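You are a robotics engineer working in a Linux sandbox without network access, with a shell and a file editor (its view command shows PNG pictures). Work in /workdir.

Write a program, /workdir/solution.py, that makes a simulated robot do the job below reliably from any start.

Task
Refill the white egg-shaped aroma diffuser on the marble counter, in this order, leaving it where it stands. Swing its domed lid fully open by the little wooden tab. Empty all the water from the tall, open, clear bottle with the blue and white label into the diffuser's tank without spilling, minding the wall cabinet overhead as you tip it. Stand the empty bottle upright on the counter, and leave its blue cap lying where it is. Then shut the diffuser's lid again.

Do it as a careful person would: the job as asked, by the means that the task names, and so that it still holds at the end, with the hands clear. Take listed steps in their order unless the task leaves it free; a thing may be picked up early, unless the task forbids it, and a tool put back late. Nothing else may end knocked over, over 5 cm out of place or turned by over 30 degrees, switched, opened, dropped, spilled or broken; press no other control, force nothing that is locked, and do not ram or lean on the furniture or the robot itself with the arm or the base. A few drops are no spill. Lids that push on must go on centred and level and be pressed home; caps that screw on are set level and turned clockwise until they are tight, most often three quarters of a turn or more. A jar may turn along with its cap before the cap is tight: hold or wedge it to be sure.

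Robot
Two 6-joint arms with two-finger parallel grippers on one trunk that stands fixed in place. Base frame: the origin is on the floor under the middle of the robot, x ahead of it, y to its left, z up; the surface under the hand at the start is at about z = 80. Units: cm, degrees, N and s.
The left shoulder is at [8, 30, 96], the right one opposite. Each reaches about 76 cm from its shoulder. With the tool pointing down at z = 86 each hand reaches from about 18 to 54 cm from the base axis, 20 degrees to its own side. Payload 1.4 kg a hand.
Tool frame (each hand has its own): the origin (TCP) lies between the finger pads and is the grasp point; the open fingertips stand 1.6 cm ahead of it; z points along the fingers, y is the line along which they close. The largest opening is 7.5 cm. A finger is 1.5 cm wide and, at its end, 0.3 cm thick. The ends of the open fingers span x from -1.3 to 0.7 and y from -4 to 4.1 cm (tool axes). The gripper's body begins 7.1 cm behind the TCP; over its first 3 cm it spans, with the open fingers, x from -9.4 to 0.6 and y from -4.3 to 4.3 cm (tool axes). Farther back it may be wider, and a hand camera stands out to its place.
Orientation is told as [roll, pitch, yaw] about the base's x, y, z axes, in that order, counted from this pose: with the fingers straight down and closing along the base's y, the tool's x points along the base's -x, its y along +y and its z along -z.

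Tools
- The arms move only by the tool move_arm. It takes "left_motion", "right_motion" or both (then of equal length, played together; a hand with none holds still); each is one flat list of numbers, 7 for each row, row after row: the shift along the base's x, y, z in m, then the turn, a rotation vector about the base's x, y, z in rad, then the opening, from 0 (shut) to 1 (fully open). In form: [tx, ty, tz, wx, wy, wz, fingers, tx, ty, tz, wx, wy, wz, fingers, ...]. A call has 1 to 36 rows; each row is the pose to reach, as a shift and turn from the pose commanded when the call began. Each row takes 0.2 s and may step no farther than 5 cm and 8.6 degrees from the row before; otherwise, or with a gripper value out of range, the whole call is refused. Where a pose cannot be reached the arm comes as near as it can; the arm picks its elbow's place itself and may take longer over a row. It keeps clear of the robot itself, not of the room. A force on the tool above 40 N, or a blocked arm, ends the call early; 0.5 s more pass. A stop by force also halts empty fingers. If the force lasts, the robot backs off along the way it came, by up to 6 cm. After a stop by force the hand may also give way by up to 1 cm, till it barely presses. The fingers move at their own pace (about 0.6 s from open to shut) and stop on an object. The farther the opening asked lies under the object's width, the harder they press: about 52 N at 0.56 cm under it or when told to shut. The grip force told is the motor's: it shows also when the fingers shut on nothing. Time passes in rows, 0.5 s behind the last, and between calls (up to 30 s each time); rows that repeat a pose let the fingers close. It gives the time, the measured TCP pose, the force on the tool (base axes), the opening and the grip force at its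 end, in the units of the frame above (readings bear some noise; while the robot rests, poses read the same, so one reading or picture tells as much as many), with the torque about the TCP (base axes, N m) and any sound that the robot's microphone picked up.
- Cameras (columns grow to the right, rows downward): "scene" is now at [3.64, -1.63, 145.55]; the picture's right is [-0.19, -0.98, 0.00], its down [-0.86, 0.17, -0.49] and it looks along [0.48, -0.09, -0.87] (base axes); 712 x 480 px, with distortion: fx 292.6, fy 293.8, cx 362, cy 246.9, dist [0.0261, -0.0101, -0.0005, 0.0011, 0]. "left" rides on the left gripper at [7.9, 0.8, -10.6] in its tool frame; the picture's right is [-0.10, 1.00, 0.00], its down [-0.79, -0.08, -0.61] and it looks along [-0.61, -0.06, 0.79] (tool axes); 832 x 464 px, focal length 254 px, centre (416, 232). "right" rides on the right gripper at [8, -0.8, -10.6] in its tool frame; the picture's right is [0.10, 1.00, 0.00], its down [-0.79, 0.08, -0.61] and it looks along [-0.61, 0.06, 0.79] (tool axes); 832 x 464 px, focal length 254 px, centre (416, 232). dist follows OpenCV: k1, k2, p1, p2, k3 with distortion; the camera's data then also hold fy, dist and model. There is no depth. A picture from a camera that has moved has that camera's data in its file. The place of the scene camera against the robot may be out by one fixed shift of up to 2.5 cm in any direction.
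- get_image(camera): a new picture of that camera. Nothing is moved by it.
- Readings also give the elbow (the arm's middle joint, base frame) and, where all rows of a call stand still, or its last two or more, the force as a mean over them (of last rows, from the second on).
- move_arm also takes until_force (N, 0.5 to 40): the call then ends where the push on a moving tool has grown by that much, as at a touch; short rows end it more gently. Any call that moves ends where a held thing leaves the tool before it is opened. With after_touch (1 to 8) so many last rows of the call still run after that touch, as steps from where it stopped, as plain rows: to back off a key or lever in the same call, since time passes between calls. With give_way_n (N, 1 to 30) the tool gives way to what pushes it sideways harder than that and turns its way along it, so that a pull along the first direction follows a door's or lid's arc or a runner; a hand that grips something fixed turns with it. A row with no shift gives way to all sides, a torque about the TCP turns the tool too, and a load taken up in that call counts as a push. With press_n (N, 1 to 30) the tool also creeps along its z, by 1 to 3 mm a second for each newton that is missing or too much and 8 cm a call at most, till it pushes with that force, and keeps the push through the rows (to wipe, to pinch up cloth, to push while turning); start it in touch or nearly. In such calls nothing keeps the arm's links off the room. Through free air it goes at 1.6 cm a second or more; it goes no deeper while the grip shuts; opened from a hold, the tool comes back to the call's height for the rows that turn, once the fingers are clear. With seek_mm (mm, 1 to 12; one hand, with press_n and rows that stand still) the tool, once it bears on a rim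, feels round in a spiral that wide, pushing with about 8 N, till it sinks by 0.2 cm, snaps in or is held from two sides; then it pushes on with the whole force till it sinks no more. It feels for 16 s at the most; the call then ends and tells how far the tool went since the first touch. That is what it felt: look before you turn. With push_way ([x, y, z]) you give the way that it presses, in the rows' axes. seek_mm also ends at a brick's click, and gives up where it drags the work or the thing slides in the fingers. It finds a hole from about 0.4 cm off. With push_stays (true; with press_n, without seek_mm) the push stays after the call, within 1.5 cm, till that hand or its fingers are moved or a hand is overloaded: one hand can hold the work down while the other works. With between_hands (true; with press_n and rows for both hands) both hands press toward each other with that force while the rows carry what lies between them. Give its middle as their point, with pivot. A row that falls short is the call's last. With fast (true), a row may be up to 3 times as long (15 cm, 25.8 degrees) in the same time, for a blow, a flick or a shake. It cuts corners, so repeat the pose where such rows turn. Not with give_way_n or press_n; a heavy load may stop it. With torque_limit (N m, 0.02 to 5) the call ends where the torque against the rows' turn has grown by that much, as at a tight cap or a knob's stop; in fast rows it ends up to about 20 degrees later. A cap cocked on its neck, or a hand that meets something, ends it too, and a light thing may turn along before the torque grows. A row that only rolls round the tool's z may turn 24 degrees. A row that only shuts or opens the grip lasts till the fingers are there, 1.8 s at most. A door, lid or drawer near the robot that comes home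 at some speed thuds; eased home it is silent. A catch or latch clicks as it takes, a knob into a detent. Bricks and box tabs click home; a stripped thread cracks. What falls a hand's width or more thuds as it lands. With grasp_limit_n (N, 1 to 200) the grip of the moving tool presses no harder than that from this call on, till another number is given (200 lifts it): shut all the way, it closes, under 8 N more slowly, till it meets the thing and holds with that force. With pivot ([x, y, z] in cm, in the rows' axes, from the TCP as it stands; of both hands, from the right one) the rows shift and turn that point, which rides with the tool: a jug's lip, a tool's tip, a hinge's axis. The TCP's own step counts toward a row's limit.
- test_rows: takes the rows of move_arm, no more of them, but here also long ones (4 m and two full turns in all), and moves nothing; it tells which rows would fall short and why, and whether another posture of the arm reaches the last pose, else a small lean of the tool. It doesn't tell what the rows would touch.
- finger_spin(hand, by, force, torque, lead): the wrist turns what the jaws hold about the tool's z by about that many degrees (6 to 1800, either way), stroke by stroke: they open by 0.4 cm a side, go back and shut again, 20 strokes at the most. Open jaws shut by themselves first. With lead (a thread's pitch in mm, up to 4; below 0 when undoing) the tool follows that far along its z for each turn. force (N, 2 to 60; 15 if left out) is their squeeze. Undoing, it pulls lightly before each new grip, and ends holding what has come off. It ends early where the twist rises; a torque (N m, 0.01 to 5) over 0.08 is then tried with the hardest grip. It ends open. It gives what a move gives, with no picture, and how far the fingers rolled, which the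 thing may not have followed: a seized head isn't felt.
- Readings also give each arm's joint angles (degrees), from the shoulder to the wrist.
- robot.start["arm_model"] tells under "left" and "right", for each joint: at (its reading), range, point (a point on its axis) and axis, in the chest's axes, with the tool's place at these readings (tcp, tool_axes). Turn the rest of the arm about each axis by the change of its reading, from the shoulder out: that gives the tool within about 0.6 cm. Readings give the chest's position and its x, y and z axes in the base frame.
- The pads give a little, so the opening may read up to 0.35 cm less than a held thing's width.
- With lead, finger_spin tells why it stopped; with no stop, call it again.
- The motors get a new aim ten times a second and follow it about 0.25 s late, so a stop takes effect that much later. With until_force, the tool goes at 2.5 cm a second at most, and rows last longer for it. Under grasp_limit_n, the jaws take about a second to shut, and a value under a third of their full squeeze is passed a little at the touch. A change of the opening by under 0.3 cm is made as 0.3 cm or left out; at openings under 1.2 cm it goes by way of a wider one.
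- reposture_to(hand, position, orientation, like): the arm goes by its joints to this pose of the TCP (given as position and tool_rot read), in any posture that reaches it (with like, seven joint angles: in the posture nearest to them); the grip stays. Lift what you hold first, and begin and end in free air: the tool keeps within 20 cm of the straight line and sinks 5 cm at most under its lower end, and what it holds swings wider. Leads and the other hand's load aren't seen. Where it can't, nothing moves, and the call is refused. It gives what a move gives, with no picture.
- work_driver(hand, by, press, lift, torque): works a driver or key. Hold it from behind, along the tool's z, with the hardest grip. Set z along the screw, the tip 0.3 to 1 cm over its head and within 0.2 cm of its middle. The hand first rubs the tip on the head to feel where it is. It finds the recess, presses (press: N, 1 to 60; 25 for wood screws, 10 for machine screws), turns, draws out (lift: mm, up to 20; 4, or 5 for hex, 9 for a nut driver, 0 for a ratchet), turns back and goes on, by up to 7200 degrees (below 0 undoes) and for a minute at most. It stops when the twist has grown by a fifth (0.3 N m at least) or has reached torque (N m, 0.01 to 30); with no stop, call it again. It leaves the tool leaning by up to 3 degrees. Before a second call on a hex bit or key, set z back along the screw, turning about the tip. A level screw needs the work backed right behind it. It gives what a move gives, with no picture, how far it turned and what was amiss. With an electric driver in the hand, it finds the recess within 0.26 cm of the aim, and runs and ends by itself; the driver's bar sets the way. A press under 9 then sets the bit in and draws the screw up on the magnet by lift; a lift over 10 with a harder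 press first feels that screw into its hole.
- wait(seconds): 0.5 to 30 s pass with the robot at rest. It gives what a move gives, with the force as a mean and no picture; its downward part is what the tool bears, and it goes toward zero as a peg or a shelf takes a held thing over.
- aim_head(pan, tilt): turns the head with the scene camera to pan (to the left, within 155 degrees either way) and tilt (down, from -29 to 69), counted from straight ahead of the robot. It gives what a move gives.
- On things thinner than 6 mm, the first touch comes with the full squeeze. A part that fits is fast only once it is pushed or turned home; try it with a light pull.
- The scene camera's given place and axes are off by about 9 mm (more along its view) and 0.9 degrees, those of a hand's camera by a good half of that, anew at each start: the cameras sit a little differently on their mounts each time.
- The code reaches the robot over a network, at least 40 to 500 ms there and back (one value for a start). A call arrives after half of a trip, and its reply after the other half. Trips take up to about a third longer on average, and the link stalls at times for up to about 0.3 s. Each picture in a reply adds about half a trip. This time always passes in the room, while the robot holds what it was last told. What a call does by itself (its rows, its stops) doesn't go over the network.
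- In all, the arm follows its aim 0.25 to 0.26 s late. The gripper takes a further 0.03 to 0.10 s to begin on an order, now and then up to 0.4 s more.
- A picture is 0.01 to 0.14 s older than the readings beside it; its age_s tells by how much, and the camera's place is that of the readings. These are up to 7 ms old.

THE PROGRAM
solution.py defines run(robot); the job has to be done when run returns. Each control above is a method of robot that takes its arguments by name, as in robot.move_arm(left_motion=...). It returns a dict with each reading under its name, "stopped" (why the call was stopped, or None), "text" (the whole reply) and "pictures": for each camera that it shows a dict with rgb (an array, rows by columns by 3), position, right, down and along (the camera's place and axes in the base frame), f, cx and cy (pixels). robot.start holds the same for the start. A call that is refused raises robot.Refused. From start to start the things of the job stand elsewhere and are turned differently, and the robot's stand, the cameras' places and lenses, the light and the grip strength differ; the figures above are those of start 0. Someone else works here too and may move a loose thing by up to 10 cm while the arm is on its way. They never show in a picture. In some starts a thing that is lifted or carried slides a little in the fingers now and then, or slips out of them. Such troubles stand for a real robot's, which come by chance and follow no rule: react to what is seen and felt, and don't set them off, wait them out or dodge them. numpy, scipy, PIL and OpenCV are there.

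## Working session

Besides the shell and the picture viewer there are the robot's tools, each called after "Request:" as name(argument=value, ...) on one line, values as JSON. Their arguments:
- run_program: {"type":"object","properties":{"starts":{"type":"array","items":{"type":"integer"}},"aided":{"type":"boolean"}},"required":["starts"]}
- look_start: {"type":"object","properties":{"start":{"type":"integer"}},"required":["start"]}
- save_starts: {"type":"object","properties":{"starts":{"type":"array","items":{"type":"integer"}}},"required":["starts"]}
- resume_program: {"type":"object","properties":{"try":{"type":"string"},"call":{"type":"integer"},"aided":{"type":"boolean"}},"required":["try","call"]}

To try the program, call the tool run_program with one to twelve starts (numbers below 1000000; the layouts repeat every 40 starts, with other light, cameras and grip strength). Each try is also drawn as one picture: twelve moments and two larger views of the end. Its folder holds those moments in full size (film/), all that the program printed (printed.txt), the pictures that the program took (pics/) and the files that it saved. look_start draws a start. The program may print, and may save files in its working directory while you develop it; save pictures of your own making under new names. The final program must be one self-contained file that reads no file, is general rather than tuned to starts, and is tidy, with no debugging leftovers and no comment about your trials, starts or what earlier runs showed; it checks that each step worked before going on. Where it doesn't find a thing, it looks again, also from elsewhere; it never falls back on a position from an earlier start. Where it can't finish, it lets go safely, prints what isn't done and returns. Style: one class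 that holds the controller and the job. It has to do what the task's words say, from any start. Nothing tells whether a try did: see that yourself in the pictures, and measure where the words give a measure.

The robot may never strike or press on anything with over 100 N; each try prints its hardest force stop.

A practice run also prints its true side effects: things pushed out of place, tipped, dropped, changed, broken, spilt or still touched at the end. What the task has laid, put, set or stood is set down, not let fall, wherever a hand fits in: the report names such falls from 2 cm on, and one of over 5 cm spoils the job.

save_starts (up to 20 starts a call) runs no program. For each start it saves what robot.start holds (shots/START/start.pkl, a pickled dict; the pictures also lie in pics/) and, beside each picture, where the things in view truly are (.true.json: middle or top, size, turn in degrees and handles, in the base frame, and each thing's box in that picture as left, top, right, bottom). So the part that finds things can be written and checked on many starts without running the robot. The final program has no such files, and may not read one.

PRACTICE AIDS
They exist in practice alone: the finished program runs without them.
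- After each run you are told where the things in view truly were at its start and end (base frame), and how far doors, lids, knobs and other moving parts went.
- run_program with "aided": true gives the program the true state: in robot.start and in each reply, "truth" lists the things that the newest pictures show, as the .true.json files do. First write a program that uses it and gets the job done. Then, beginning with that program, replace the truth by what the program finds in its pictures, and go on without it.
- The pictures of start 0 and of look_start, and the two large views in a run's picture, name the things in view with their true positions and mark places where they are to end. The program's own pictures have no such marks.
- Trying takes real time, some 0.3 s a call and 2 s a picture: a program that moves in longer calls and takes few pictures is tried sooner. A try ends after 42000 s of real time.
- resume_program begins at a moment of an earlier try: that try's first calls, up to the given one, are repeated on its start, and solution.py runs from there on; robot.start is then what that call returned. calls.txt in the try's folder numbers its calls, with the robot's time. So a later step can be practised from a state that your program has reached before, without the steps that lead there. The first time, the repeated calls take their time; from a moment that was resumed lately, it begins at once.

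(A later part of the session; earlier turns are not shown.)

Request:
run_program(starts=[30,22], aided=true)

```text
start 30: the program ran to its end; ended at 242 s after 117 calls; force stops 0; side effects: something was spilt; picture: runs/011_start30/film.png
truly, at the start (base frame, cm): aroma diffuser lid middle [53.9, -19.9, 92.0], turned to -0.0 degrees (shut 0.0, open 105.0); distilled water bottle middle [39.2, -8.2, 89.4], turned 82.0 degrees; aroma diffuser middle [53.9, -19.8, 85.5], turned -20.0 degrees; distilled water bottle cap middle [33.0, -20.0, 80.8], turned 90.0 degrees; aroma diffuser key middle [51.7, -25.8, 82.0], slid to -0.0 (shut 0.0, open 0.3); body lotion bottle middle [50.0, -46.5, 88.7], turned -100.0 degrees; hair dryer middle [58.5, 41.5, 83.4], turned -99.0 degrees; straightener arm middle [45.2, 6.5, 85.1], turned to 9.0 degrees (shut 0.0, open 9.0); pegs drawer middle [47.0, -31.5, 63.9], slid to 0.0 (shut 0.0, open 39.0); heat mat middle [47.0, 6.5, 80.2], turned -90.0 degrees; hair straightener middle [47.3, 6.5, 82.1], turned -90.0 degrees; face cloths drawer middle [47.0, 18.5, 63.9], slid to 0.0 (shut 0.0, open 39.0); make-up brush middle [66.0, -42.7, 88.4], turned 85.0 degrees; make-up brush middle [64.8, -46.7, 87.4], turned -169.0 degrees; straightener key middle [58.0, 6.5, 84.1], slid to -0.0 (shut 0.0, open 0.3); hair dryer cord middle [68.2, 37.1, 82.2]
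truly, at the end (base frame, cm): aroma diffuser lid middle [53.9, -19.9, 92.0], turned to -0.0 degrees (shut 0.0, open 105.0); distilled water bottle middle [36.7, -5.2, 89.4], turned 105.0 degrees; aroma diffuser middle [53.9, -19.8, 85.5], turned -21.0 degrees; dressing counter top [34.0, 68.5, 80.0], turned -90.0 degrees; distilled water bottle cap middle [33.0, -20.0, 80.8], turned 90.0 degrees; body lotion bottle pump middle [49.2, -46.4, 99.7], slid to -0.0 (shut 0.0, open 1.4); body lotion bottle middle [50.0, -46.5, 88.7], turned -100.0 degrees; aroma diffuser key middle [51.6, -25.8, 82.0], slid to -0.0 (shut 0.0, open 0.3); straightener arm middle [45.2, 6.5, 85.1], turned to 9.0 degrees (shut 0.0, open 9.0); hair dryer middle [58.5, 41.5, 83.4], turned -99.0 degrees; heat mat middle [47.0, 6.5, 80.2], turned -90.0 degrees; hair straightener middle [47.3, 6.5, 82.1], turned -90.0 degrees; hair towel middle [35.2, 63.3, 80.3], its own corners [[27.3, 73.6, 80.3], [26.7, 53.9, 80.3], [42.5, 53.2, 80.3], [43.2, 72.8, 80.3]], 100% lying open; hair dryer switch middle [60.7, 45.6, 85.1], turned to -0.0 degrees (shut 0.0, open 50.0); make-up brush middle [66.0, -42.7, 88.4], turned 85.0 degrees; make-up brush middle [64.8, -46.7, 87.4], turned -169.0 degrees
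truly, parts that move: aroma diffuser lid turns from 0 (shut) to 105 (open) degrees: -0 at the start, -0 to 105 on the way, -0 at the end; aroma diffuser key slides from 0 (shut) to 3 (open) mm: -0 at the start, -0 to -0 on the way, -0 at the end; straightener arm turns from 0 (shut) to 9 (open) degrees: 9 at the start, 9 to 9 on the way, 9 at the end; pegs drawer slides from 0 (shut) to 390 (open) mm: 0 at the start, 0 to 0 on the way, 0 at the end; face cloths drawer slides from 0 (shut) to 390 (open) mm: 0 at the start, 0 to 0 on the way, 0 at the end; straightener key slides from 0 (shut) to 3 (open) mm: -0 at the start, -0 to -0 on the way, -0 at the end; body lotion bottle pump slides from 0 (shut) to 14 (open) mm: -0 at the start, -0 to -0 on the way, -0 at the end; hair dryer switch turns from 0 (shut) to 50 (open) degrees: -0 at the start, -0 to -0 on the way, -0 at the end

start 22: the program ran to its end; ended at 293 s after 147 calls; force stops 0; side effects: something was spilt; picture: runs/011_start22/film.png
truly, at the start (base frame, cm): aroma diffuser lid middle [64.9, -13.1, 92.0], turned to -0.0 degrees (shut 0.0, open 105.0); distilled water bottle middle [38.0, -12.4, 89.4], turned -95.0 degrees; aroma diffuser middle [65.0, -13.1, 85.5], turned -105.0 degrees; distilled water bottle cap middle [33.0, -20.0, 80.8], turned 90.0 degrees; body lotion bottle middle [50.0, -46.5, 88.7], turned -100.0 degrees; hair dryer middle [58.5, 41.5, 83.4], turned -99.0 degrees; straightener arm middle [45.2, 6.5, 85.1], turned to 9.0 degrees (shut 0.0, open 9.0); pegs drawer middle [47.0, -31.5, 63.9], slid to 0.0 (shut 0.0, open 39.0); heat mat middle [47.0, 6.5, 80.2], turned -90.0 degrees; hair straightener middle [47.3, 6.5, 82.1], turned -90.0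 degrees; aroma diffuser key middle [58.8, -11.5, 82.0], slid to -0.0 (shut 0.0, open 0.3); face cloths drawer middle [47.0, 18.5, 63.9], slid to 0.0 (shut 0.0, open 39.0); make-up brush middle [64.8, -46.7, 87.4], turned -169.0 degrees; hair dryer cord middle [68.2, 37.1, 82.2]; straightener key middle [58.0, 6.5, 84.1], slid to -0.0 (shut 0.0, open 0.3); hair spray can middle [70.0, -33.5, 89.8], turned -95.0 degrees
truly, at the end (base frame, cm): aroma diffuser lid middle [64.6, -12.8, 92.0], turned to -0.0 degrees (shut 0.0, open 105.0); distilled water bottle middle [38.0, -12.3, 89.4], turned -85.0 degrees; aroma diffuser middle [64.7, -12.9, 85.5], turned -108.0 degrees; dressing counter top [34.0, 68.5, 80.0], turned -90.0 degrees; distilled water bottle cap middle [33.0, -20.0, 80.8], turned 90.0 degrees; body lotion bottle pump middle [49.2, -46.4, 99.7], slid to -0.0 (shut 0.0, open 1.4); body lotion bottle middle [50.0, -46.5, 88.7], turned -100.0 degrees; straightener arm middle [45.2, 6.5, 85.1], turned to 9.0 degrees (shut 0.0, open 9.0); hair dryer middle [58.5, 41.5, 83.4], turned -99.0 degrees; heat mat middle [47.0, 6.5, 80.2], turned -90.0 degrees; hair straightener middle [47.3, 6.5, 82.1], turned -90.0 degrees; hair towel middle [35.2, 63.3, 80.3], its own corners [[27.3, 73.6, 80.3], [26.7, 53.9, 80.3], [42.5, 53.2, 80.3], [43.2, 72.8, 80.3]], 100% lying open; hair dryer switch middle [60.7, 45.6, 85.1], turned to -0.0 degrees (shut 0.0, open 50.0); make-up brush middle [66.0, -42.7, 88.4], turned 85.0 degrees; make-up brush middle [64.8, -46.7, 87.4], turned -169.0 degrees; aroma diffuser key middle [58.7, -10.9, 82.0], slid to -0.0 (shut 0.0, open 0.3)
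truly, parts that move: aroma diffuser lid turns from 0 (shut) to 105 (open) degrees: -0 at the start, -0 to 105 on the way, -0 at the end; straightener arm turns from 0 (shut) to 9 (open) degrees: 9 at the start, 9 to 9 on the way, 9 at the end; pegs drawer slides from 0 (shut) to 390 (open) mm: 0 at the start, 0 to 0 on the way, 0 at the end; aroma diffuser key slides from 0 (shut) to 3 (open) mm: -0 at the start, -0 to -0 on the way, -0 at the end; face cloths drawer slides from 0 (shut) to 390 (open) mm: 0 at the start, 0 to 0 on the way, 0 at the end; straightener key slides from 0 (shut) to 3 (open) mm: -0 at the start, -0 to -0 on the way, -0 at the end; body lotion bottle pump slides from 0 (shut) to 14 (open) mm: -0 at the start, -0 to -0 on the way, -0 at the end; hair dryer switch turns from 0 (shut) to 50 (open) degrees: -0 at the start, -0 to -0 on the way, -0 at the end
```

```bash
cd /workdir
ls runs/011_start30; grep -v "track" runs/011_start30/notes.txt | cut -c1-190; grep -E "plan|pour" runs/011_start22/notes.txt | cut -c1-190
```

```text
calls.txt
film
film.png
log.pkl
notes.txt
pics
printed.txt
prog.txt
solution.py
[2] search scene bottle 77/114 tab 0/0 
[2] lid search [-122.    0.] 0.60
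[2] search scene diffuser 31/31 tab 9/9 
[12] survey r 0 lid -0.0 /0 D [53.9, -19.8, 85.5] 0 / [ 54.1 -20.1] B [39.2, -8.2, 89.4] 0 / [39.4 -8.4 89.4] 0 w 0.0  wall 80.5 -57.0
[12] plan right 0.1 [[40.0, 0.0, 84.0], [40.0, 0.0, 96.0]]
[16] close in r 0 lid -0.0 /-0 D [53.9, -19.8, 85.5] 0 / [ 53.9 -19.7] B [39.2, -8.2, 89.4] 0 / [39.3 -8.3 89.4] 0 w 0.0 miss [-0.  -0.2 -0.1] 
[19] close in r 0 lid -0.0 /-0 D [53.9, -19.8, 85.5] 0 / [ 53.8 -19.7] B [39.2, -8.2, 89.4] 0 / [39.3 -8.3 89.4] 0 w 0.0 miss [ 0.2 -0.1  0. ] 
[20] swing r 18 lid 16.1 /18 D [53.9, -19.8, 85.5] 0 / [ 53.8 -19.7] B [39.2, -8.2, 89.4] 0 / [39.3 -8.3 89.4] 0 w 0.0 miss [-0.1  0.  -0.3] 
[21] swing r 36 lid 35.6 /36 D [53.9, -19.8, 85.5] 0 / [ 53.8 -19.7] B [39.2, -8.2, 89.4] 0 / [39.3 -8.3 89.4] 0 w 0.0 miss [ 0.   0.  -0.2] 
[22] swing r 54 lid 54.0 /54 D [53.9, -19.8, 85.5] 0 / [ 53.8 -19.7] B [39.2, -8.2, 89.4] 0 / [39.3 -8.3 89.4] 0 w 0.0 miss [ 0. -0. -0.] 
[23] swing r 72 lid 73.0 /72 D [53.9, -19.8, 85.5] 0 / [ 53.8 -19.7] B [39.2, -8.2, 89.4] 0 / [39.3 -8.3 89.4] 0 w 0.0 miss [ 0.2 -0.1  0.1] 
[24] swing r 90 lid 90.9 /90 D [53.9, -19.8, 85.5] 0 / [ 53.8 -19.7] B [39.2, -8.2, 89.4] 0 / [39.3 -8.3 89.4] 0 w 0.0 miss [ 0.1 -0.1  0.1] 
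[25] swing r 108 lid 105.0 /105 D [54.0, -19.6, 85.7] 2 / [ 53.8 -19.7] B [39.2, -8.2, 89.4] 0 / [39.3 -8.3 89.4] 0 w 0.0 miss [ 0.2 -0.1  0.1] 
[32] lid search [-111.  103.] 1.78
[32] survey r 0 lid 105.0 /103 D [53.9, -19.8, 85.5] 0 / [ 53.8 -19.9] B [39.2, -8.2, 89.4] 0 / [39.2 -8.3 89.4] 0 w 0.0  wall 80.0 -56.0
[32] plan right 2.1 (array([8.6, 0. , 4. ]), 28)
[40] close in r 0 lid 105.0 /103 D [53.9, -19.8, 85.5] 0 / [ 54.  -19.8] B [39.2, -8.2, 89.4] 0 / [39.4 -8.2 89.4] 0 w 7.51 miss [ 0.  -0.  -0.1] 
[42] close in r 0 lid 105.0 /103 D [53.9, -19.8, 85.5] 0 / [ 54.  -19.8] B [39.2, -8.2, 89.4] 0 / [39.4 -8.3 89.4] 0 w 7.51 miss [ 0.  0. -0.] 
[48] lifted r 0 lid 105.0 /103 D [53.9, -19.8, 85.5] 0 / [ 54.  -19.8] B [38.9, -8.4, 93.2] 1 / [39.3 -8.3 93.2] 0 w 6.53  
[49] plan  2.0 [[40.0, 50.0, 1.0, 0.0], [70.0, 40.0, 2.0, 0.0], [70.0, 30.0, 2.0, 0.0]]
[54] pour r 15 lid 105.0 /103 D [53.9, -19.8, 85.5] 0 / [ 54.  -19.8] B [53.5, -32.6, 93.8] 15 / [ 53.9 -32.3  93.7] 15 w 6.53 miss [-0.1 -0.1 -0.3] 
[56] pour r 30 lid 105.0 /103 D [53.9, -19.8, 85.5] 0 / [ 54.  -19.8] B [53.5, -31.8, 94.2] 29 / [ 53.9 -31.6  94. ] 30 w 6.53 miss [-0.1 -0.1 -0.4] 
[59] pour r 44 lid 105.0 /103 D [53.9, -19.8, 85.5] 0 / [ 54.  -19.8] B [53.5, -30.8, 95.3] 44 / [ 53.9 -30.7  95.1] 44 w 6.53 miss [-0.1  0.1 -0.2] 
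[61] pour r 56 lid 105.0 /103 D [53.9, -19.8, 85.5] 0 / [ 54.  -19.8] B [53.5, -30.8, 97.3] 55 / [ 53.8 -30.7  97.1] 56 w 6.53 miss [-0.2  0.1  0.1] 
[63] pour r 68 lid 105.0 /103 D [53.9, -19.8, 85.5] 0 / [ 54.  -19.8] B [55.4, -30.7, 95.6] 67 / [ 55.7 -30.6  95.4] 68 w 6.53 miss [-0.3  0.1 -0.2] 
[65] pour r 80 lid 105.0 /103 D [53.9, -19.8, 85.5] 0 / [ 54.  -19.8] B [57.3, -30.2, 95.1] 79 / [ 57.6 -30.1  95. ] 80 w 6.53 miss [-0.3  0.1 -0.1] 
[67] pour r 92 lid 105.0 /103 D [53.9, -19.8, 85.5] 0 / [ 54.  -19.9] B [57.4, -29.8, 96.8] 91 / [ 57.6 -29.8  96.7] 91 w 6.53 miss [-0.1  0.2 -0.1] 
[69] pour r 104 lid 105.0 /103 D [53.9, -19.8, 85.5] 0 / [ 54.  -19.9] B [55.7, -29.2, 97.9] 103 / [ 55.9 -29.4  97.9] 104 w 6.5 miss [0.1 0.2 0.3] 
[72] pour r 116 lid 105.0 /103 D [53.9, -19.8, 85.5] 0 / [ 54.  -19.9] B [56.8, -27.7, 99.4] 116 / [ 57.1 -28.   99.4] 117 w 6.47 miss [0.1 0.  0.1] 
[74] pour r 127 lid 105.0 /103 D [53.9, -19.8, 85.5] 0 / [ 54.  -19.9] B [55.3, -26.9, 102.2] 125 / [ 55.5 -27.1 102.2] 127 w 6.47 miss [0.1 0.1 0.4] 
[83] down r 0 lid 105.0 /103 D [53.9, -19.8, 85.5] 0 / [ 54.  -19.9] B [36.4, -5.3, 89.5] 2 / [36.5 -5.3 89.5] 1 w 6.47  
[86] stood r 0 lid 105.0 /103 D [53.9, -19.8, 85.5] 0 / [ 54.  -19.9] B [36.7, -5.2, 89.4] 0 / [36.9 -5.3 89.4] 0 w 7.48  
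[92] lid search [-111.  103.] 1.80
[92] survey r 0 lid 105.0 /104 D [53.9, -19.8, 85.5] 0 / [ 53.9 -19.9] B [36.7, -5.2, 89.4] 0 / [36.9 -5.3 89.4] 0 w 0.0  wall 79.8 -55.5
[92] plan right 0.0 [[-32.0, 32.0, -48.0], [-32.0, 32.0, -48.0]]
[99] close in r 0 lid 105.0 /104 D [53.9, -19.8, 85.5] 0 / [ 53.9 -19.9] B [36.7, -5.2, 89.4] 0 / [36.9 -5.3 89.4] 0 w 0.0 miss [-0.   0.1 -0.2] 
[104] close in r 0 lid 105.0 /104 D [53.9, -19.8, 85.5] 0 / [ 53.9 -19.9] B [36.7, -5.2, 89.4] 0 / [36.9 -5.3 89.4] 0 w 0.0 miss [0.1 0.1 0.1] 
[105] swing r 86 lid 89.0 /86 D [53.9, -19.8, 85.5] 0 / [ 53.9 -19.9] B [36.7, -5.2, 89.4] 0 / [36.9 -5.3 89.4] 0 w 0.0 miss [ 0.2  0.2 -0.2] 
[106] swing r 68 lid 70.7 /68 D [53.9, -19.8, 85.5] 0 / [ 53.9 -19.9] B [36.7, -5.2, 89.4] 0 / [36.9 -5.3 89.4] 0 w 0.0 miss [0.1 0.2 0.1] 
[107] swing r 50 lid 53.1 /50 D [53.9, -19.8, 85.5] 0 / [ 53.9 -19.9] B [36.7, -5.2, 89.4] 0 / [36.9 -5.3 89.4] 0 w 0.0 miss [0.2 0.2 0.2] 
[108] swing r 33 lid 33.7 /33 D [53.9, -19.8, 85.5] 0 / [ 53.9 -19.9] B [36.7, -5.2, 89.4] 0 / [36.9 -5.3 89.4] 0 w 0.0 miss [ 0.  -0.1  0.1] 
[109] swing r 15 lid 15.3 /15 D [53.9, -19.8, 85.5] 0 / [ 53.9 -19.9] B [36.7, -5.2, 89.4] 0 / [36.9 -5.3 89.4] 0 w 0.0 miss [-0.1 -0.1  0. ] 
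[110] swing r -3 lid -0.0 /0 D [53.9, -19.8, 85.5] 0 / [ 53.9 -19.9] B [36.7, -5.2, 89.4] 0 / [36.9 -5.3 89.4] 0 w 0.0 miss [ 0.1 -0.1  0.4] 
[117] lid search [-111.   -2.] 1.20
[117] survey r 0 lid -0.0 /-0 D [53.9, -19.8, 85.5] 0 / [ 53.9 -19.9] B [36.7, -5.2, 89.4] 0 / [36.8 -5.3 89.4] 0 w 0.0  wall 79.8 -55.5
[12] plan right 0.1 [[24.0, 0.0, 96.0], [8.0, 8.0, 84.0]]
[31] plan right 0.0 [[8.0, 24.0, -72.0], [8.0, 24.0, -36.0]]
[50] plan right 2.1 (array([8.6, 0. , 4. ]), 4)
[69] plan  1.9 [[-20.0, -60.0, 1.0, 0.0], [-30.0, -40.0, 2.0, 0.0], [-20.0, -40.0, 1.0, 0.0]]
[75] pour r 15 lid 105.0 /104 D [65.0, -13.1, 85.5] 0 / [ 65.1 -13.2] B [62.7, -0.8, 94.9] 15 / [62.8 -0.9 94.9] 15 w 6.47 miss [-0.1  0.2 -0.3] 
[77] pour r 30 lid 105.0 /104 D [65.0, -13.1, 85.5] 0 / [ 65.1 -13.2] B [65.0, -1.4, 94.7] 30 / [65.3 -1.6 94.6] 30 w 6.47 miss [ 0.1 -0.3  0.1] 
[79] pour r 44 lid 105.0 /104 D [65.0, -13.1, 85.5] 0 / [ 65.1 -13.2] B [64.8, -2.5, 94.9] 43 / [65.  -2.7 94.8] 43 w 6.47 miss [-0.  -0.4 -0.2] 
[81] pour r 56 lid 105.0 /104 D [65.0, -13.1, 85.5] 0 / [ 65.1 -13.2] B [64.9, -2.4, 96.8] 55 / [65.1 -2.5 96.7] 56 w 6.47 miss [ 0.1 -0.3 -0.2] 
[83] pour r 68 lid 105.0 /104 D [65.0, -13.1, 85.5] 0 / [ 65.1 -13.2] B [65.0, -2.4, 95.4] 66 / [65.2 -2.4 95.3] 67 w 6.47 miss [-0.  -0.3 -0.2] 
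[86] pour r 80 lid 105.0 /104 D [65.0, -13.1, 85.5] 0 / [ 65.1 -13.2] B [63.1, -2.4, 95.4] 73 / [63.2 -2.3 95.2] 76 w 6.4 miss [-0.   0.2  0. ] 
[91] pour r 92 lid 105.0 /104 D [65.0, -13.1, 85.5] 0 / [ 65.1 -13.1] B [61.5, -3.0, 96.9] 89 / [61.3 -2.7 96.9] 92 w 6.4 miss [-0.1  0.1  0.1] 
[93] pour r 104 lid 105.0 /104 D [65.0, -13.1, 85.5] 0 / [ 65.1 -13.1] B [61.7, -3.7, 98.3] 102 / [61.7 -3.7 98.4] 104 w 6.4 miss [ 0.1 -0.  -0.2] 
[96] pour r 116 lid 105.0 /104 D [65.0, -13.1, 85.5] 0 / [ 65.1 -13.1] B [62.2, -5.0, 100.4] 115 / [ 61.9  -4.6 100.5] 117 w 6.38 miss [-0.2  0.1  0.1] 
[101] pour r 127 lid 105.0 /104 D [65.0, -13.1, 85.5] 0 / [ 65.1 -13.2] B [61.6, -7.0, 100.5] 126 / [ 61.3  -6.7 100.7] 127 w 6.38 miss [-0.2  0.1  0. ] 
[120] plan right 1.0 [[56.0, 8.0, 12.0], [64.0, 8.0, 0.0]]
```

View /workdir/runs/011_start30/film.png

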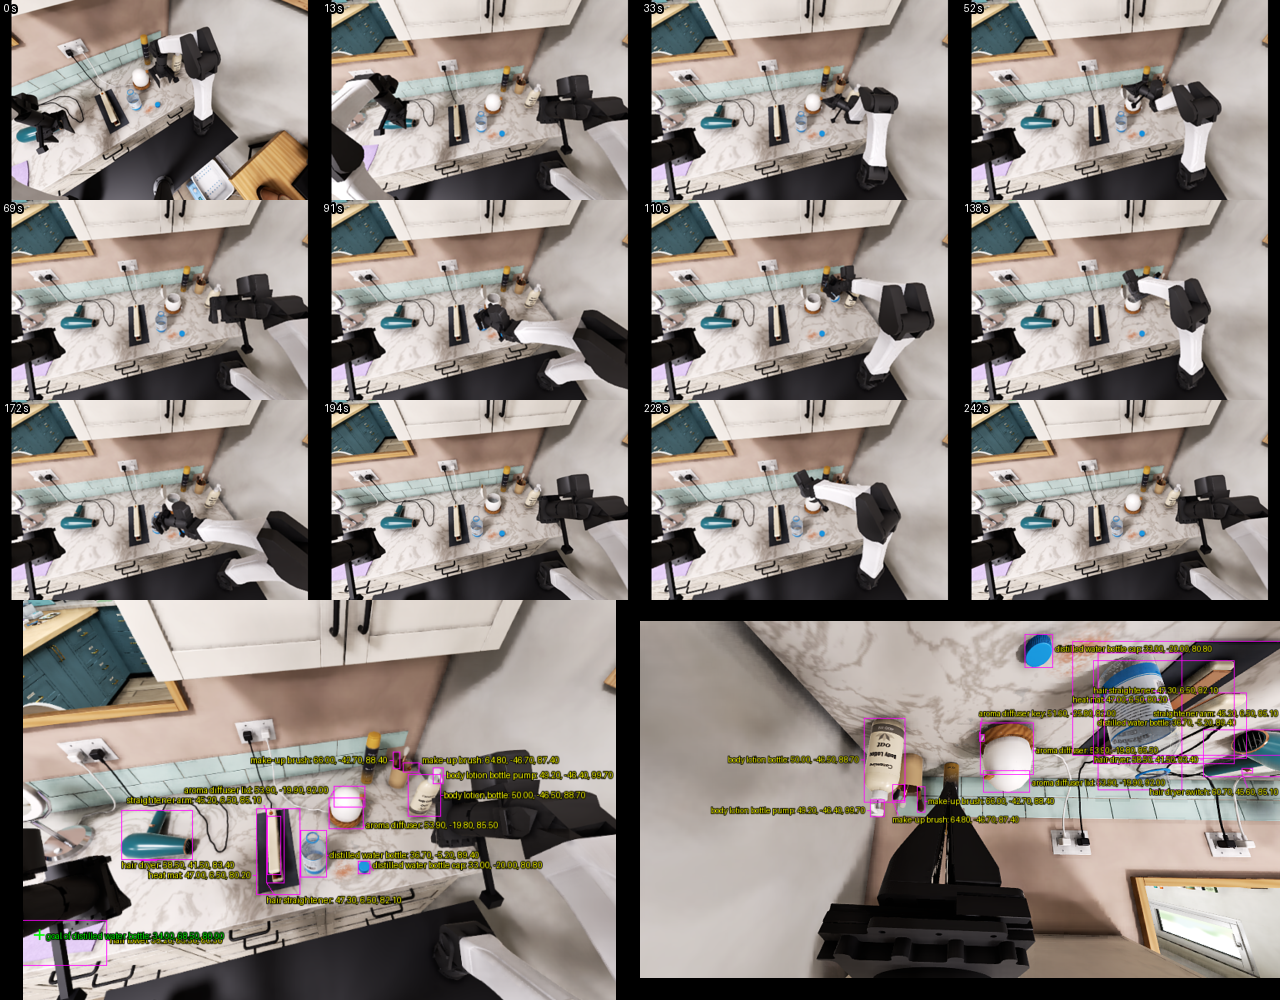

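```bash
cd /workdir && ls && ls runs src dev && wc -l src/* && cat src/00_head.py
```

```text
build.sh
crops.py
dev
mont.py
pics
runs
shots
solution.py
src
start0
tab.py
v
dev:
an.py
c1.py
c2.py
cal.pkl
core.py
e1.py
e2.py
e3.py
e4.py
e5.py
e6.py
kin.py
o1.py
o2.py
o3.py
o4.py
off.py
p1.py
p2.py
p3.py
r1.py
r2.py
rep.py
t1.py
t2.py
t3.py
t4.py
t5.py
t6.py
t7.py
t8.py
trk.py
x1.py
x2.py
x3.py
x_common.py

runs:
003_start0
004_start2
004_start26
004_start30
005_start22
006_start30
007_start30
008_start110
008_start30
008_start70
009_start47
009_start7
010_start30
011_start22
011_start30

src:
00_head.py
10_vision.py
20_motion.py
30_plan.py
40_job.py
  253 src/00_head.py
  529 src/10_vision.py
   68 src/20_motion.py
  199 src/30_plan.py
  261 src/40_job.py
 1310 total
"""Refill the aroma diffuser: open its lid, empty the bottle into it, stand the bottle up, shut the lid.

Lengths are in cm and angles in radians. One Kalman filter holds where the things are and how far
the arms and cameras are from their readings; it is fed by fitting outlines to the pictures. Every
motion is planned with the arm's own kinematics against a model of the room.
"""
import math
from types import SimpleNamespace

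import cv2
import numpy as np
from scipy.ndimage import distance_transform_edt, grey_erosion, map_coordinates
from scipy.spatial.transform import Rotation

DEG = math.pi / 180
UP = np.array([0.0, 0.0, 1.0])
HANDS = ("right", "left")
CAMERAS = ("scene",) + HANDS
OTHER = {"right": "left", "left": "right"}
SIDE = {"right": 1, "left": -1}
THINGS = ("bottle", "diffuser")

# The arm, from the shoulder out.
ARM_BASE = {hand: np.array([6.0, -30.0 * side, 96.0]) for hand, side in SIDE.items()}
SHOULDER, UPPER_ARM, FOREARM, WRIST, HAND, CRANK = 2.0, 26.4, 25.22, 7.4, 16.62, 4.4
FOREARM_BEND = 13.76 * DEG
JOINT_LOW = np.radians([-140, -84, 24, -86, 8, -116])
JOINT_HIGH = np.radians([140, 114, 166, 86, 172, 116])
JOINT_FRICTION = np.radians([0.28, 0.72, 0.58, 0.42, 0.3, 0.38])
REST = np.radians([-4, -36, 119, 62, 90, 0])
# Where the head looks, and how the arms are turned from their rest, to see the counter anew.
LOOKS = ((-12, 50, [0, 0, 0, 0, 0, 0]), (-25, 56, [14, 0, -6, 4, 0, 0]), (0, 46, [4, -6, 0, -6, -15, 0]))
TOOL_DOWN = np.diag([-1.0, 1.0, -1.0])
FULL_OPENING = 7.5
CAMERA_PLACE = {"right": np.array([8.02, -0.75, -10.52]), "left": np.array([7.91, 0.86, -10.63])}
CAMERA_AXES = {hand: np.array([[0.0975 * side, 0.9952, 0.0], [-0.7871, 0.0771 * side, -0.612],
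                               [-0.6091, 0.0596 * side, 0.7908]]).T for hand, side in SIDE.items()}
# A finger's outline as its own camera sees it (tool axes, y counted outward from the pad).
FINGER_OUTLINE = np.array([[-3.51, 0, -2.4], [-0.7, 0, 1.6], [0.59, 0, 1.6], [0.59, 0.26, 1.6],
                           [0.71, 0.66, -1.22], [0.74, 1.88, -4.2]])
FINGER_HULL = np.vstack([FINGER_OUTLINE, [[0.8, 2.6, -5.4], [0.8, 2.6, -6.5], [0.8, 0, -6.5], [-5, 0, -4]]])
PALM_HULL = np.array([[x, y, z] for x in (-9.2, 0.8) for y in (-4.5, 4.5) for z in (-5.4, -8.3)])
# Points on the ends of the shut fingers.
FINGERTIP = np.array([0.0, 0.0, 1.6])
FINGERTIP_POINTS = np.array([[0.6 - share * (1.3 + 0.7 * back), side * (0.26 + 0.145 * back), 1.6 - back]
                             for back in (0, 0.25, 0.5, 0.8, 1.1, 1.5, 1.9, 2.4, 3.0, 3.8)
                             for share in (0, 0.3, 0.65, 1) for side in (1, -1)])
# Balls (x, y, z, radius) that hold a finger and the rest of the hand; the first of them are the fingers' ends.
FINGER_BALLS = np.array([[-0.45, 0.13, 1.35, 0.3], [0.35, 0.13, 1.35, 0.3], [-1.3, 0.2, 0, 0.45], [0.3, 0.2, 0, 0.45],
                         [-2.3, 0.35, -1.5, 0.6], [0.2, 0.35, -1.5, 0.6], [-3.3, 0.6, -3.2, 0.9], [-0.1, 0.7, -3.2, 1.0],
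                         [-0.4, 1.3, -5.2, 1.4], [-4.2, 1.3, -5.0, 1.4], [-7.7, 1.2, -5.3, 1.5]])
TIP_BALLS = 14
HAND_BALLS = np.array([[x, y, -7.2, 1.8] for x in (-7.8, -4.3, -0.7) for y in (-3.2, 0, 3.2)]
                      + [[-4.4, 0, z, 3.1] for z in (-10.5, -13.5, -16.5)]
                      + [[8.6, 0, -11.3, 2.4], [4.5, 0, -11.3, 1.0], [1, 0, -11.3, 1.0]])

# The furniture, and the centimetre grid on which the things that stand about are mapped.
COUNTER, COUNTER_DEPTH = 80.0, 55.0
MAP_CORNER, MAP_SIZE = np.array([15.0, -62.0, COUNTER]), (72, 112, 40)
TILE_HEIGHT, TALLEST = 15.08, 24.0
CABINET_HEIGHT, CABINET_DEPTH = 50.0, 25.0

# The diffuser as (radius, height) profiles; its x axis points from the hinge to the tab.
FOOT_PROFILE = np.array([[5.34, 0.0], [6.08, 1.2], [5.9, 3.6]])
BODY_PROFILE = np.array([[5.28, 3.6], [5.56, 5.5], [5.22, 8.3], [4.63, 11.0]])
DOME_PROFILE = np.array([[4.62, 11.05], [3.25, 12.9], [1.8, 13.65], [0.3, 14.1]])
HINGE = np.array([-4.8, 0.0, 11.1])
TAB_MIDDLE, TAB_HALF = np.array([4.94, 0.0, 11.5]), np.array([0.79, 1.11, 0.18])
LID_OPEN, OPEN_ENOUGH, SHUT_ENOUGH = 105 * DEG, 97 * DEG, 3.5 * DEG
DIFFUSER_SPREAD = [2.5, 2.5, 0.15, 1.3 * DEG, 1.3 * DEG, 0.25]

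# The bottle: its profile, and the heights of its blue band, label line and neck ring.
BOTTLE_RADIUS, BOTTLE_HEIGHT, NECK_RADIUS = 3.39, 18.8, 1.51
BOTTLE_PROFILE = np.array([[3.4, 0.0], [3.4, 13.5], [1.6, 17.0], [1.5, 18.8]])
BOTTLE_BALLS = np.array([[0, 0, z, r] for z, r in ((2.4, 3.8), (5.5, 3.7), (8.5, 3.7), (11.5, 3.7), (15, 2.7), (17.6, 1.8))])
BAND_LOW, BAND_HIGH, LABEL_TOP, NECK_RING = 2.49, 4.12, 11.45, 17.31
LIP = np.array([1.25, 0.0, BOTTLE_HEIGHT])
BOTTLE_SPREAD = [2.5, 2.5, 0.03, 0.003, 0.003]
# How far a thing may have been nudged on the counter, and the bottle may have slid in the fingers.
NUDGE = {"diffuser": np.array([0.9, 0.9, 0, 0.005, 0.005, 0.12]), "bottle": np.array([0.9, 0.9, 0, 0, 0])}
SLIP = np.array([1.2, 0.05, 0.8, 5 * DEG, 8 * DEG])
# Ways to hold it (the tool's dip, the height of the grip), and from how far ahead and above the hand comes.
GRIPS = ((18 * DEG, 7.7), (14 * DEG, 8.8), (25 * DEG, 9.5), (32 * DEG, 11.8))
APPROACH = (-7.0, 1.5)
LIFT, SQUEEZE = 4.0, 20
# The pour: tilt, then how far the lip stays short of the tank's middle and over its rim.
POUR = np.array([[0, 11, 12], [15, 8.5, 10.8], [30, 5.5, 8.7], [44, 2.8, 6.2], [56, 1.5, 4.2], [68, 1.2, 3.0],
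                 [80, 1.2, 2.3], [92, 1.1, 2.0], [104, 0.9, 2.0], [116, 0.6, 2.0], [127, 0.4, 2.0]]) * [DEG, 1, 1]

# Plans that cost more than this touch something or overrun a joint.
FEASIBLE = 50

# Kinds of outline, told along the outline's outward normal.
COOLER, WARMER, BLUE_LINE, ANY_EDGE, TILE_EDGE, BRIGHTER = range(6)


def unit(v):
    return v / (np.linalg.norm(v, axis=-1, keepdims=True) + 1e-12)


def about(axis, angle):
    """Rotation matrices about the x (0), y (1) or z (2) axis."""
    angle = np.asarray(angle, float)
    i, j = (axis + 1) % 3, (axis + 2) % 3
    m = np.zeros(angle.shape + (3, 3))
    m[..., axis, axis] = 1
    m[..., i, i] = m[..., j, j] = np.cos(angle)
    m[..., j, i] = np.sin(angle)
    m[..., i, j] = -m[..., j, i]
    return m


def turn(vector):
    """The rotation matrices of rotation vectors."""
    return Rotation.from_rotvec(vector).as_matrix()


def turn_vector(matrix):
    return Rotation.from_matrix(matrix).as_rotvec()


def tilted(xy):
    return turn([xy[0], xy[1], 0.0])


def rotate(matrix, vector):
    return np.einsum("...ij,...j->...i", matrix, vector)


def along(points, at):
    """Places on the broken lines through rows of points, with at running from 0 to 1."""
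    at = np.asarray(at) * (points.shape[-2] - 1)
    k = np.minimum(at.astype(int), points.shape[-2] - 2)
    return points[..., k, :] + (points[..., k + 1, :] - points[..., k, :]) * (at - k)[..., None]


def tool_axes(heading, dip, roll):
    """Axes of a tool that points at a heading, dips under the level and is rolled about its fingers."""
    return about(2, heading) @ about(1, np.asarray(dip) - math.pi / 2) @ TOOL_DOWN @ about(2, roll)


def circle(radius, height, count=32):
    a = np.arange(count) * 2 * math.pi / count
    return np.column_stack([radius * np.cos(a), radius * np.sin(a), np.full(count, height)])


def revolve(profile):
    return np.vstack([circle(r, z) for r, z in profile])


def profile_distance(profile, points):
    """Signed distance, a little short at the edges, from the convex solid that a profile sweeps out."""
    r, z = np.hypot(points[..., 0], points[..., 1]), points[..., 2]
    side = -np.inf
    for (r0, z0), (r1, z1) in zip(profile[:-1], profile[1:]):
        side = np.maximum(side, ((r - r0) * (z1 - z0) - (z - z0) * (r1 - r0)) / math.hypot(r1 - r0, z1 - z0))
    return np.maximum(side, np.maximum(profile[0, 1] - z, z - profile[-1, 1]))


def box_distance(middle, half, points):
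    d = np.abs(points - middle) - half
    return np.linalg.norm(np.maximum(d, 0), axis=-1) + np.minimum(d.max(-1), 0)


def forward(hand, q):
    """The joints' places and the tool's pose for joint angles q (any leading shape)."""
    side, q = SIDE[hand], np.asarray(q, float)
    swing = about(2, side * q[..., 0])
    pitch = q[..., 1] + q[..., 2] + q[..., 3]
    shoulder = ARM_BASE[hand] + SHOULDER * swing[..., 0]
    elbow = shoulder + UPPER_ARM * (swing @ about(1, q[..., 1]))[..., 2]
    wrist = elbow + FOREARM * (swing @ about(1, q[..., 1] + q[..., 2] - FOREARM_BEND))[..., 2]
    link = swing @ about(1, pitch)
    knuckle = wrist + WRIST * link[..., 2]
    axes = link @ about(0, side * (q[..., 4] - math.pi / 2)) @ about(2, side * q[..., 5])
    tcp = knuckle + HAND * axes[..., 2] + CRANK * axes[..., 0]
    return SimpleNamespace(shoulder=shoulder, elbow=elbow, wrist=wrist, knuckle=knuckle,
                           motor=-link[..., 0], tcp=tcp, axes=axes)


def inverse(hand, tcp, axes):
    """Joint angles for tool poses; a pose out of reach gets an elbow angle below its range."""
    side = SIDE[hand]
    w = tcp - HAND * axes[..., 2] - CRANK * axes[..., 0] - ARM_BASE[hand]
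    swing = np.arctan2(w[..., 1], w[..., 0])
    local = about(2, -swing) @ axes
    z, x = local[..., 2], local[..., 0]
    pitch = np.arctan2(z[..., 0], z[..., 2]) % (2 * math.pi)
    u = np.hypot(w[..., 0], w[..., 1]) - SHOULDER - WRIST * np.sin(pitch)
    v = w[..., 2] - WRIST * np.cos(pitch)
    c = (u * u + v * v - UPPER_ARM ** 2 - FOREARM ** 2) / (2 * UPPER_ARM * FOREARM)
    bend = np.arccos(np.clip(c, -1, 1))
    lift = np.arctan2(u, v) - np.arctan2(FOREARM * np.sin(bend), UPPER_ARM + FOREARM * np.cos(bend))
    elbow = bend + FOREARM_BEND - np.maximum(c - 1, 0)
    x0 = np.stack([np.cos(pitch), np.zeros_like(pitch), -np.sin(pitch)], -1)
    roll = np.arctan2((x * np.cross(z, x0)).sum(-1), (x * x0).sum(-1))
    return np.stack([side * swing, lift, elbow, pitch - lift - elbow,
                     math.pi / 2 - side * np.arcsin(np.clip(z[..., 1], -1, 1)), side * roll], -1)


def joint_room(q):
    """How far the joint nearest to an end of its range is from it."""
    return np.minimum(q - JOINT_LOW, JOINT_HIGH - q).min(-1)


def shortfall(value, wanted):
    """A cost that grows as a margin is used up, and is unbearable once it is gone."""
    return 4 * np.maximum(1 - value / wanted, 0) ** 2 + 1000 * (value < 0)


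def cheapest_path(layers, toll):
    """The cheapest way through layers of costs on a grid, by one cell a layer at most; toll is by axis."""
    offsets = np.indices((3,) * len(toll)) - 1
    fees = np.tensordot(toll, np.abs(offsets), 1)
    totals = [layers[0]]
    for layer in layers[1:]:
        totals.append(layer + grey_erosion(totals[-1], structure=-fees, mode="nearest"))
    cells = [np.array(np.unravel_index(np.argmin(totals[-1]), layers[0].shape))]
    for total in totals[-2::-1]:
        near = np.clip(cells[-1] + offsets.reshape(len(toll), -1).T, 0, np.array(total.shape) - 1)
        cells.append(near[np.argmin(total[tuple(near.T)] + fees.ravel())])
    return np.array(cells[::-1]), totals[-1].min() / len(layers)


def grid(*axes):
    return np.stack(np.meshgrid(*axes, indexing="ij"), -1)


class Trouble(Exception):
    """Something did not go as planned."""


class DiffuserRefill:
    """The controller and the job."""

    def __init__(self, robot):
        self.robot = robot
        self.random = np.random.default_rng(0)
        self.joints, self.width, self.force = {}, {}, {}
        self.read(robot.start)
        self.command = {hand: self.joints[hand].copy() for hand in HANDS}
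        self.sag = {hand: np.zeros(6) for hand in HANDS}
        self.opening = {hand: FULL_OPENING for hand in HANDS}
        self.pictured_at = {hand: self.joints[hand].copy() for hand in HANDS}
        self.holder = None
        self.home = None
        self.lid_touched = self.emptied = False
        self.setbacks = 0
        self.grip_axes = np.eye(3)
        self.clutter = np.full(MAP_SIZE, 50.0)
        self.side_wall = -45.0
        self.start_filter()
```

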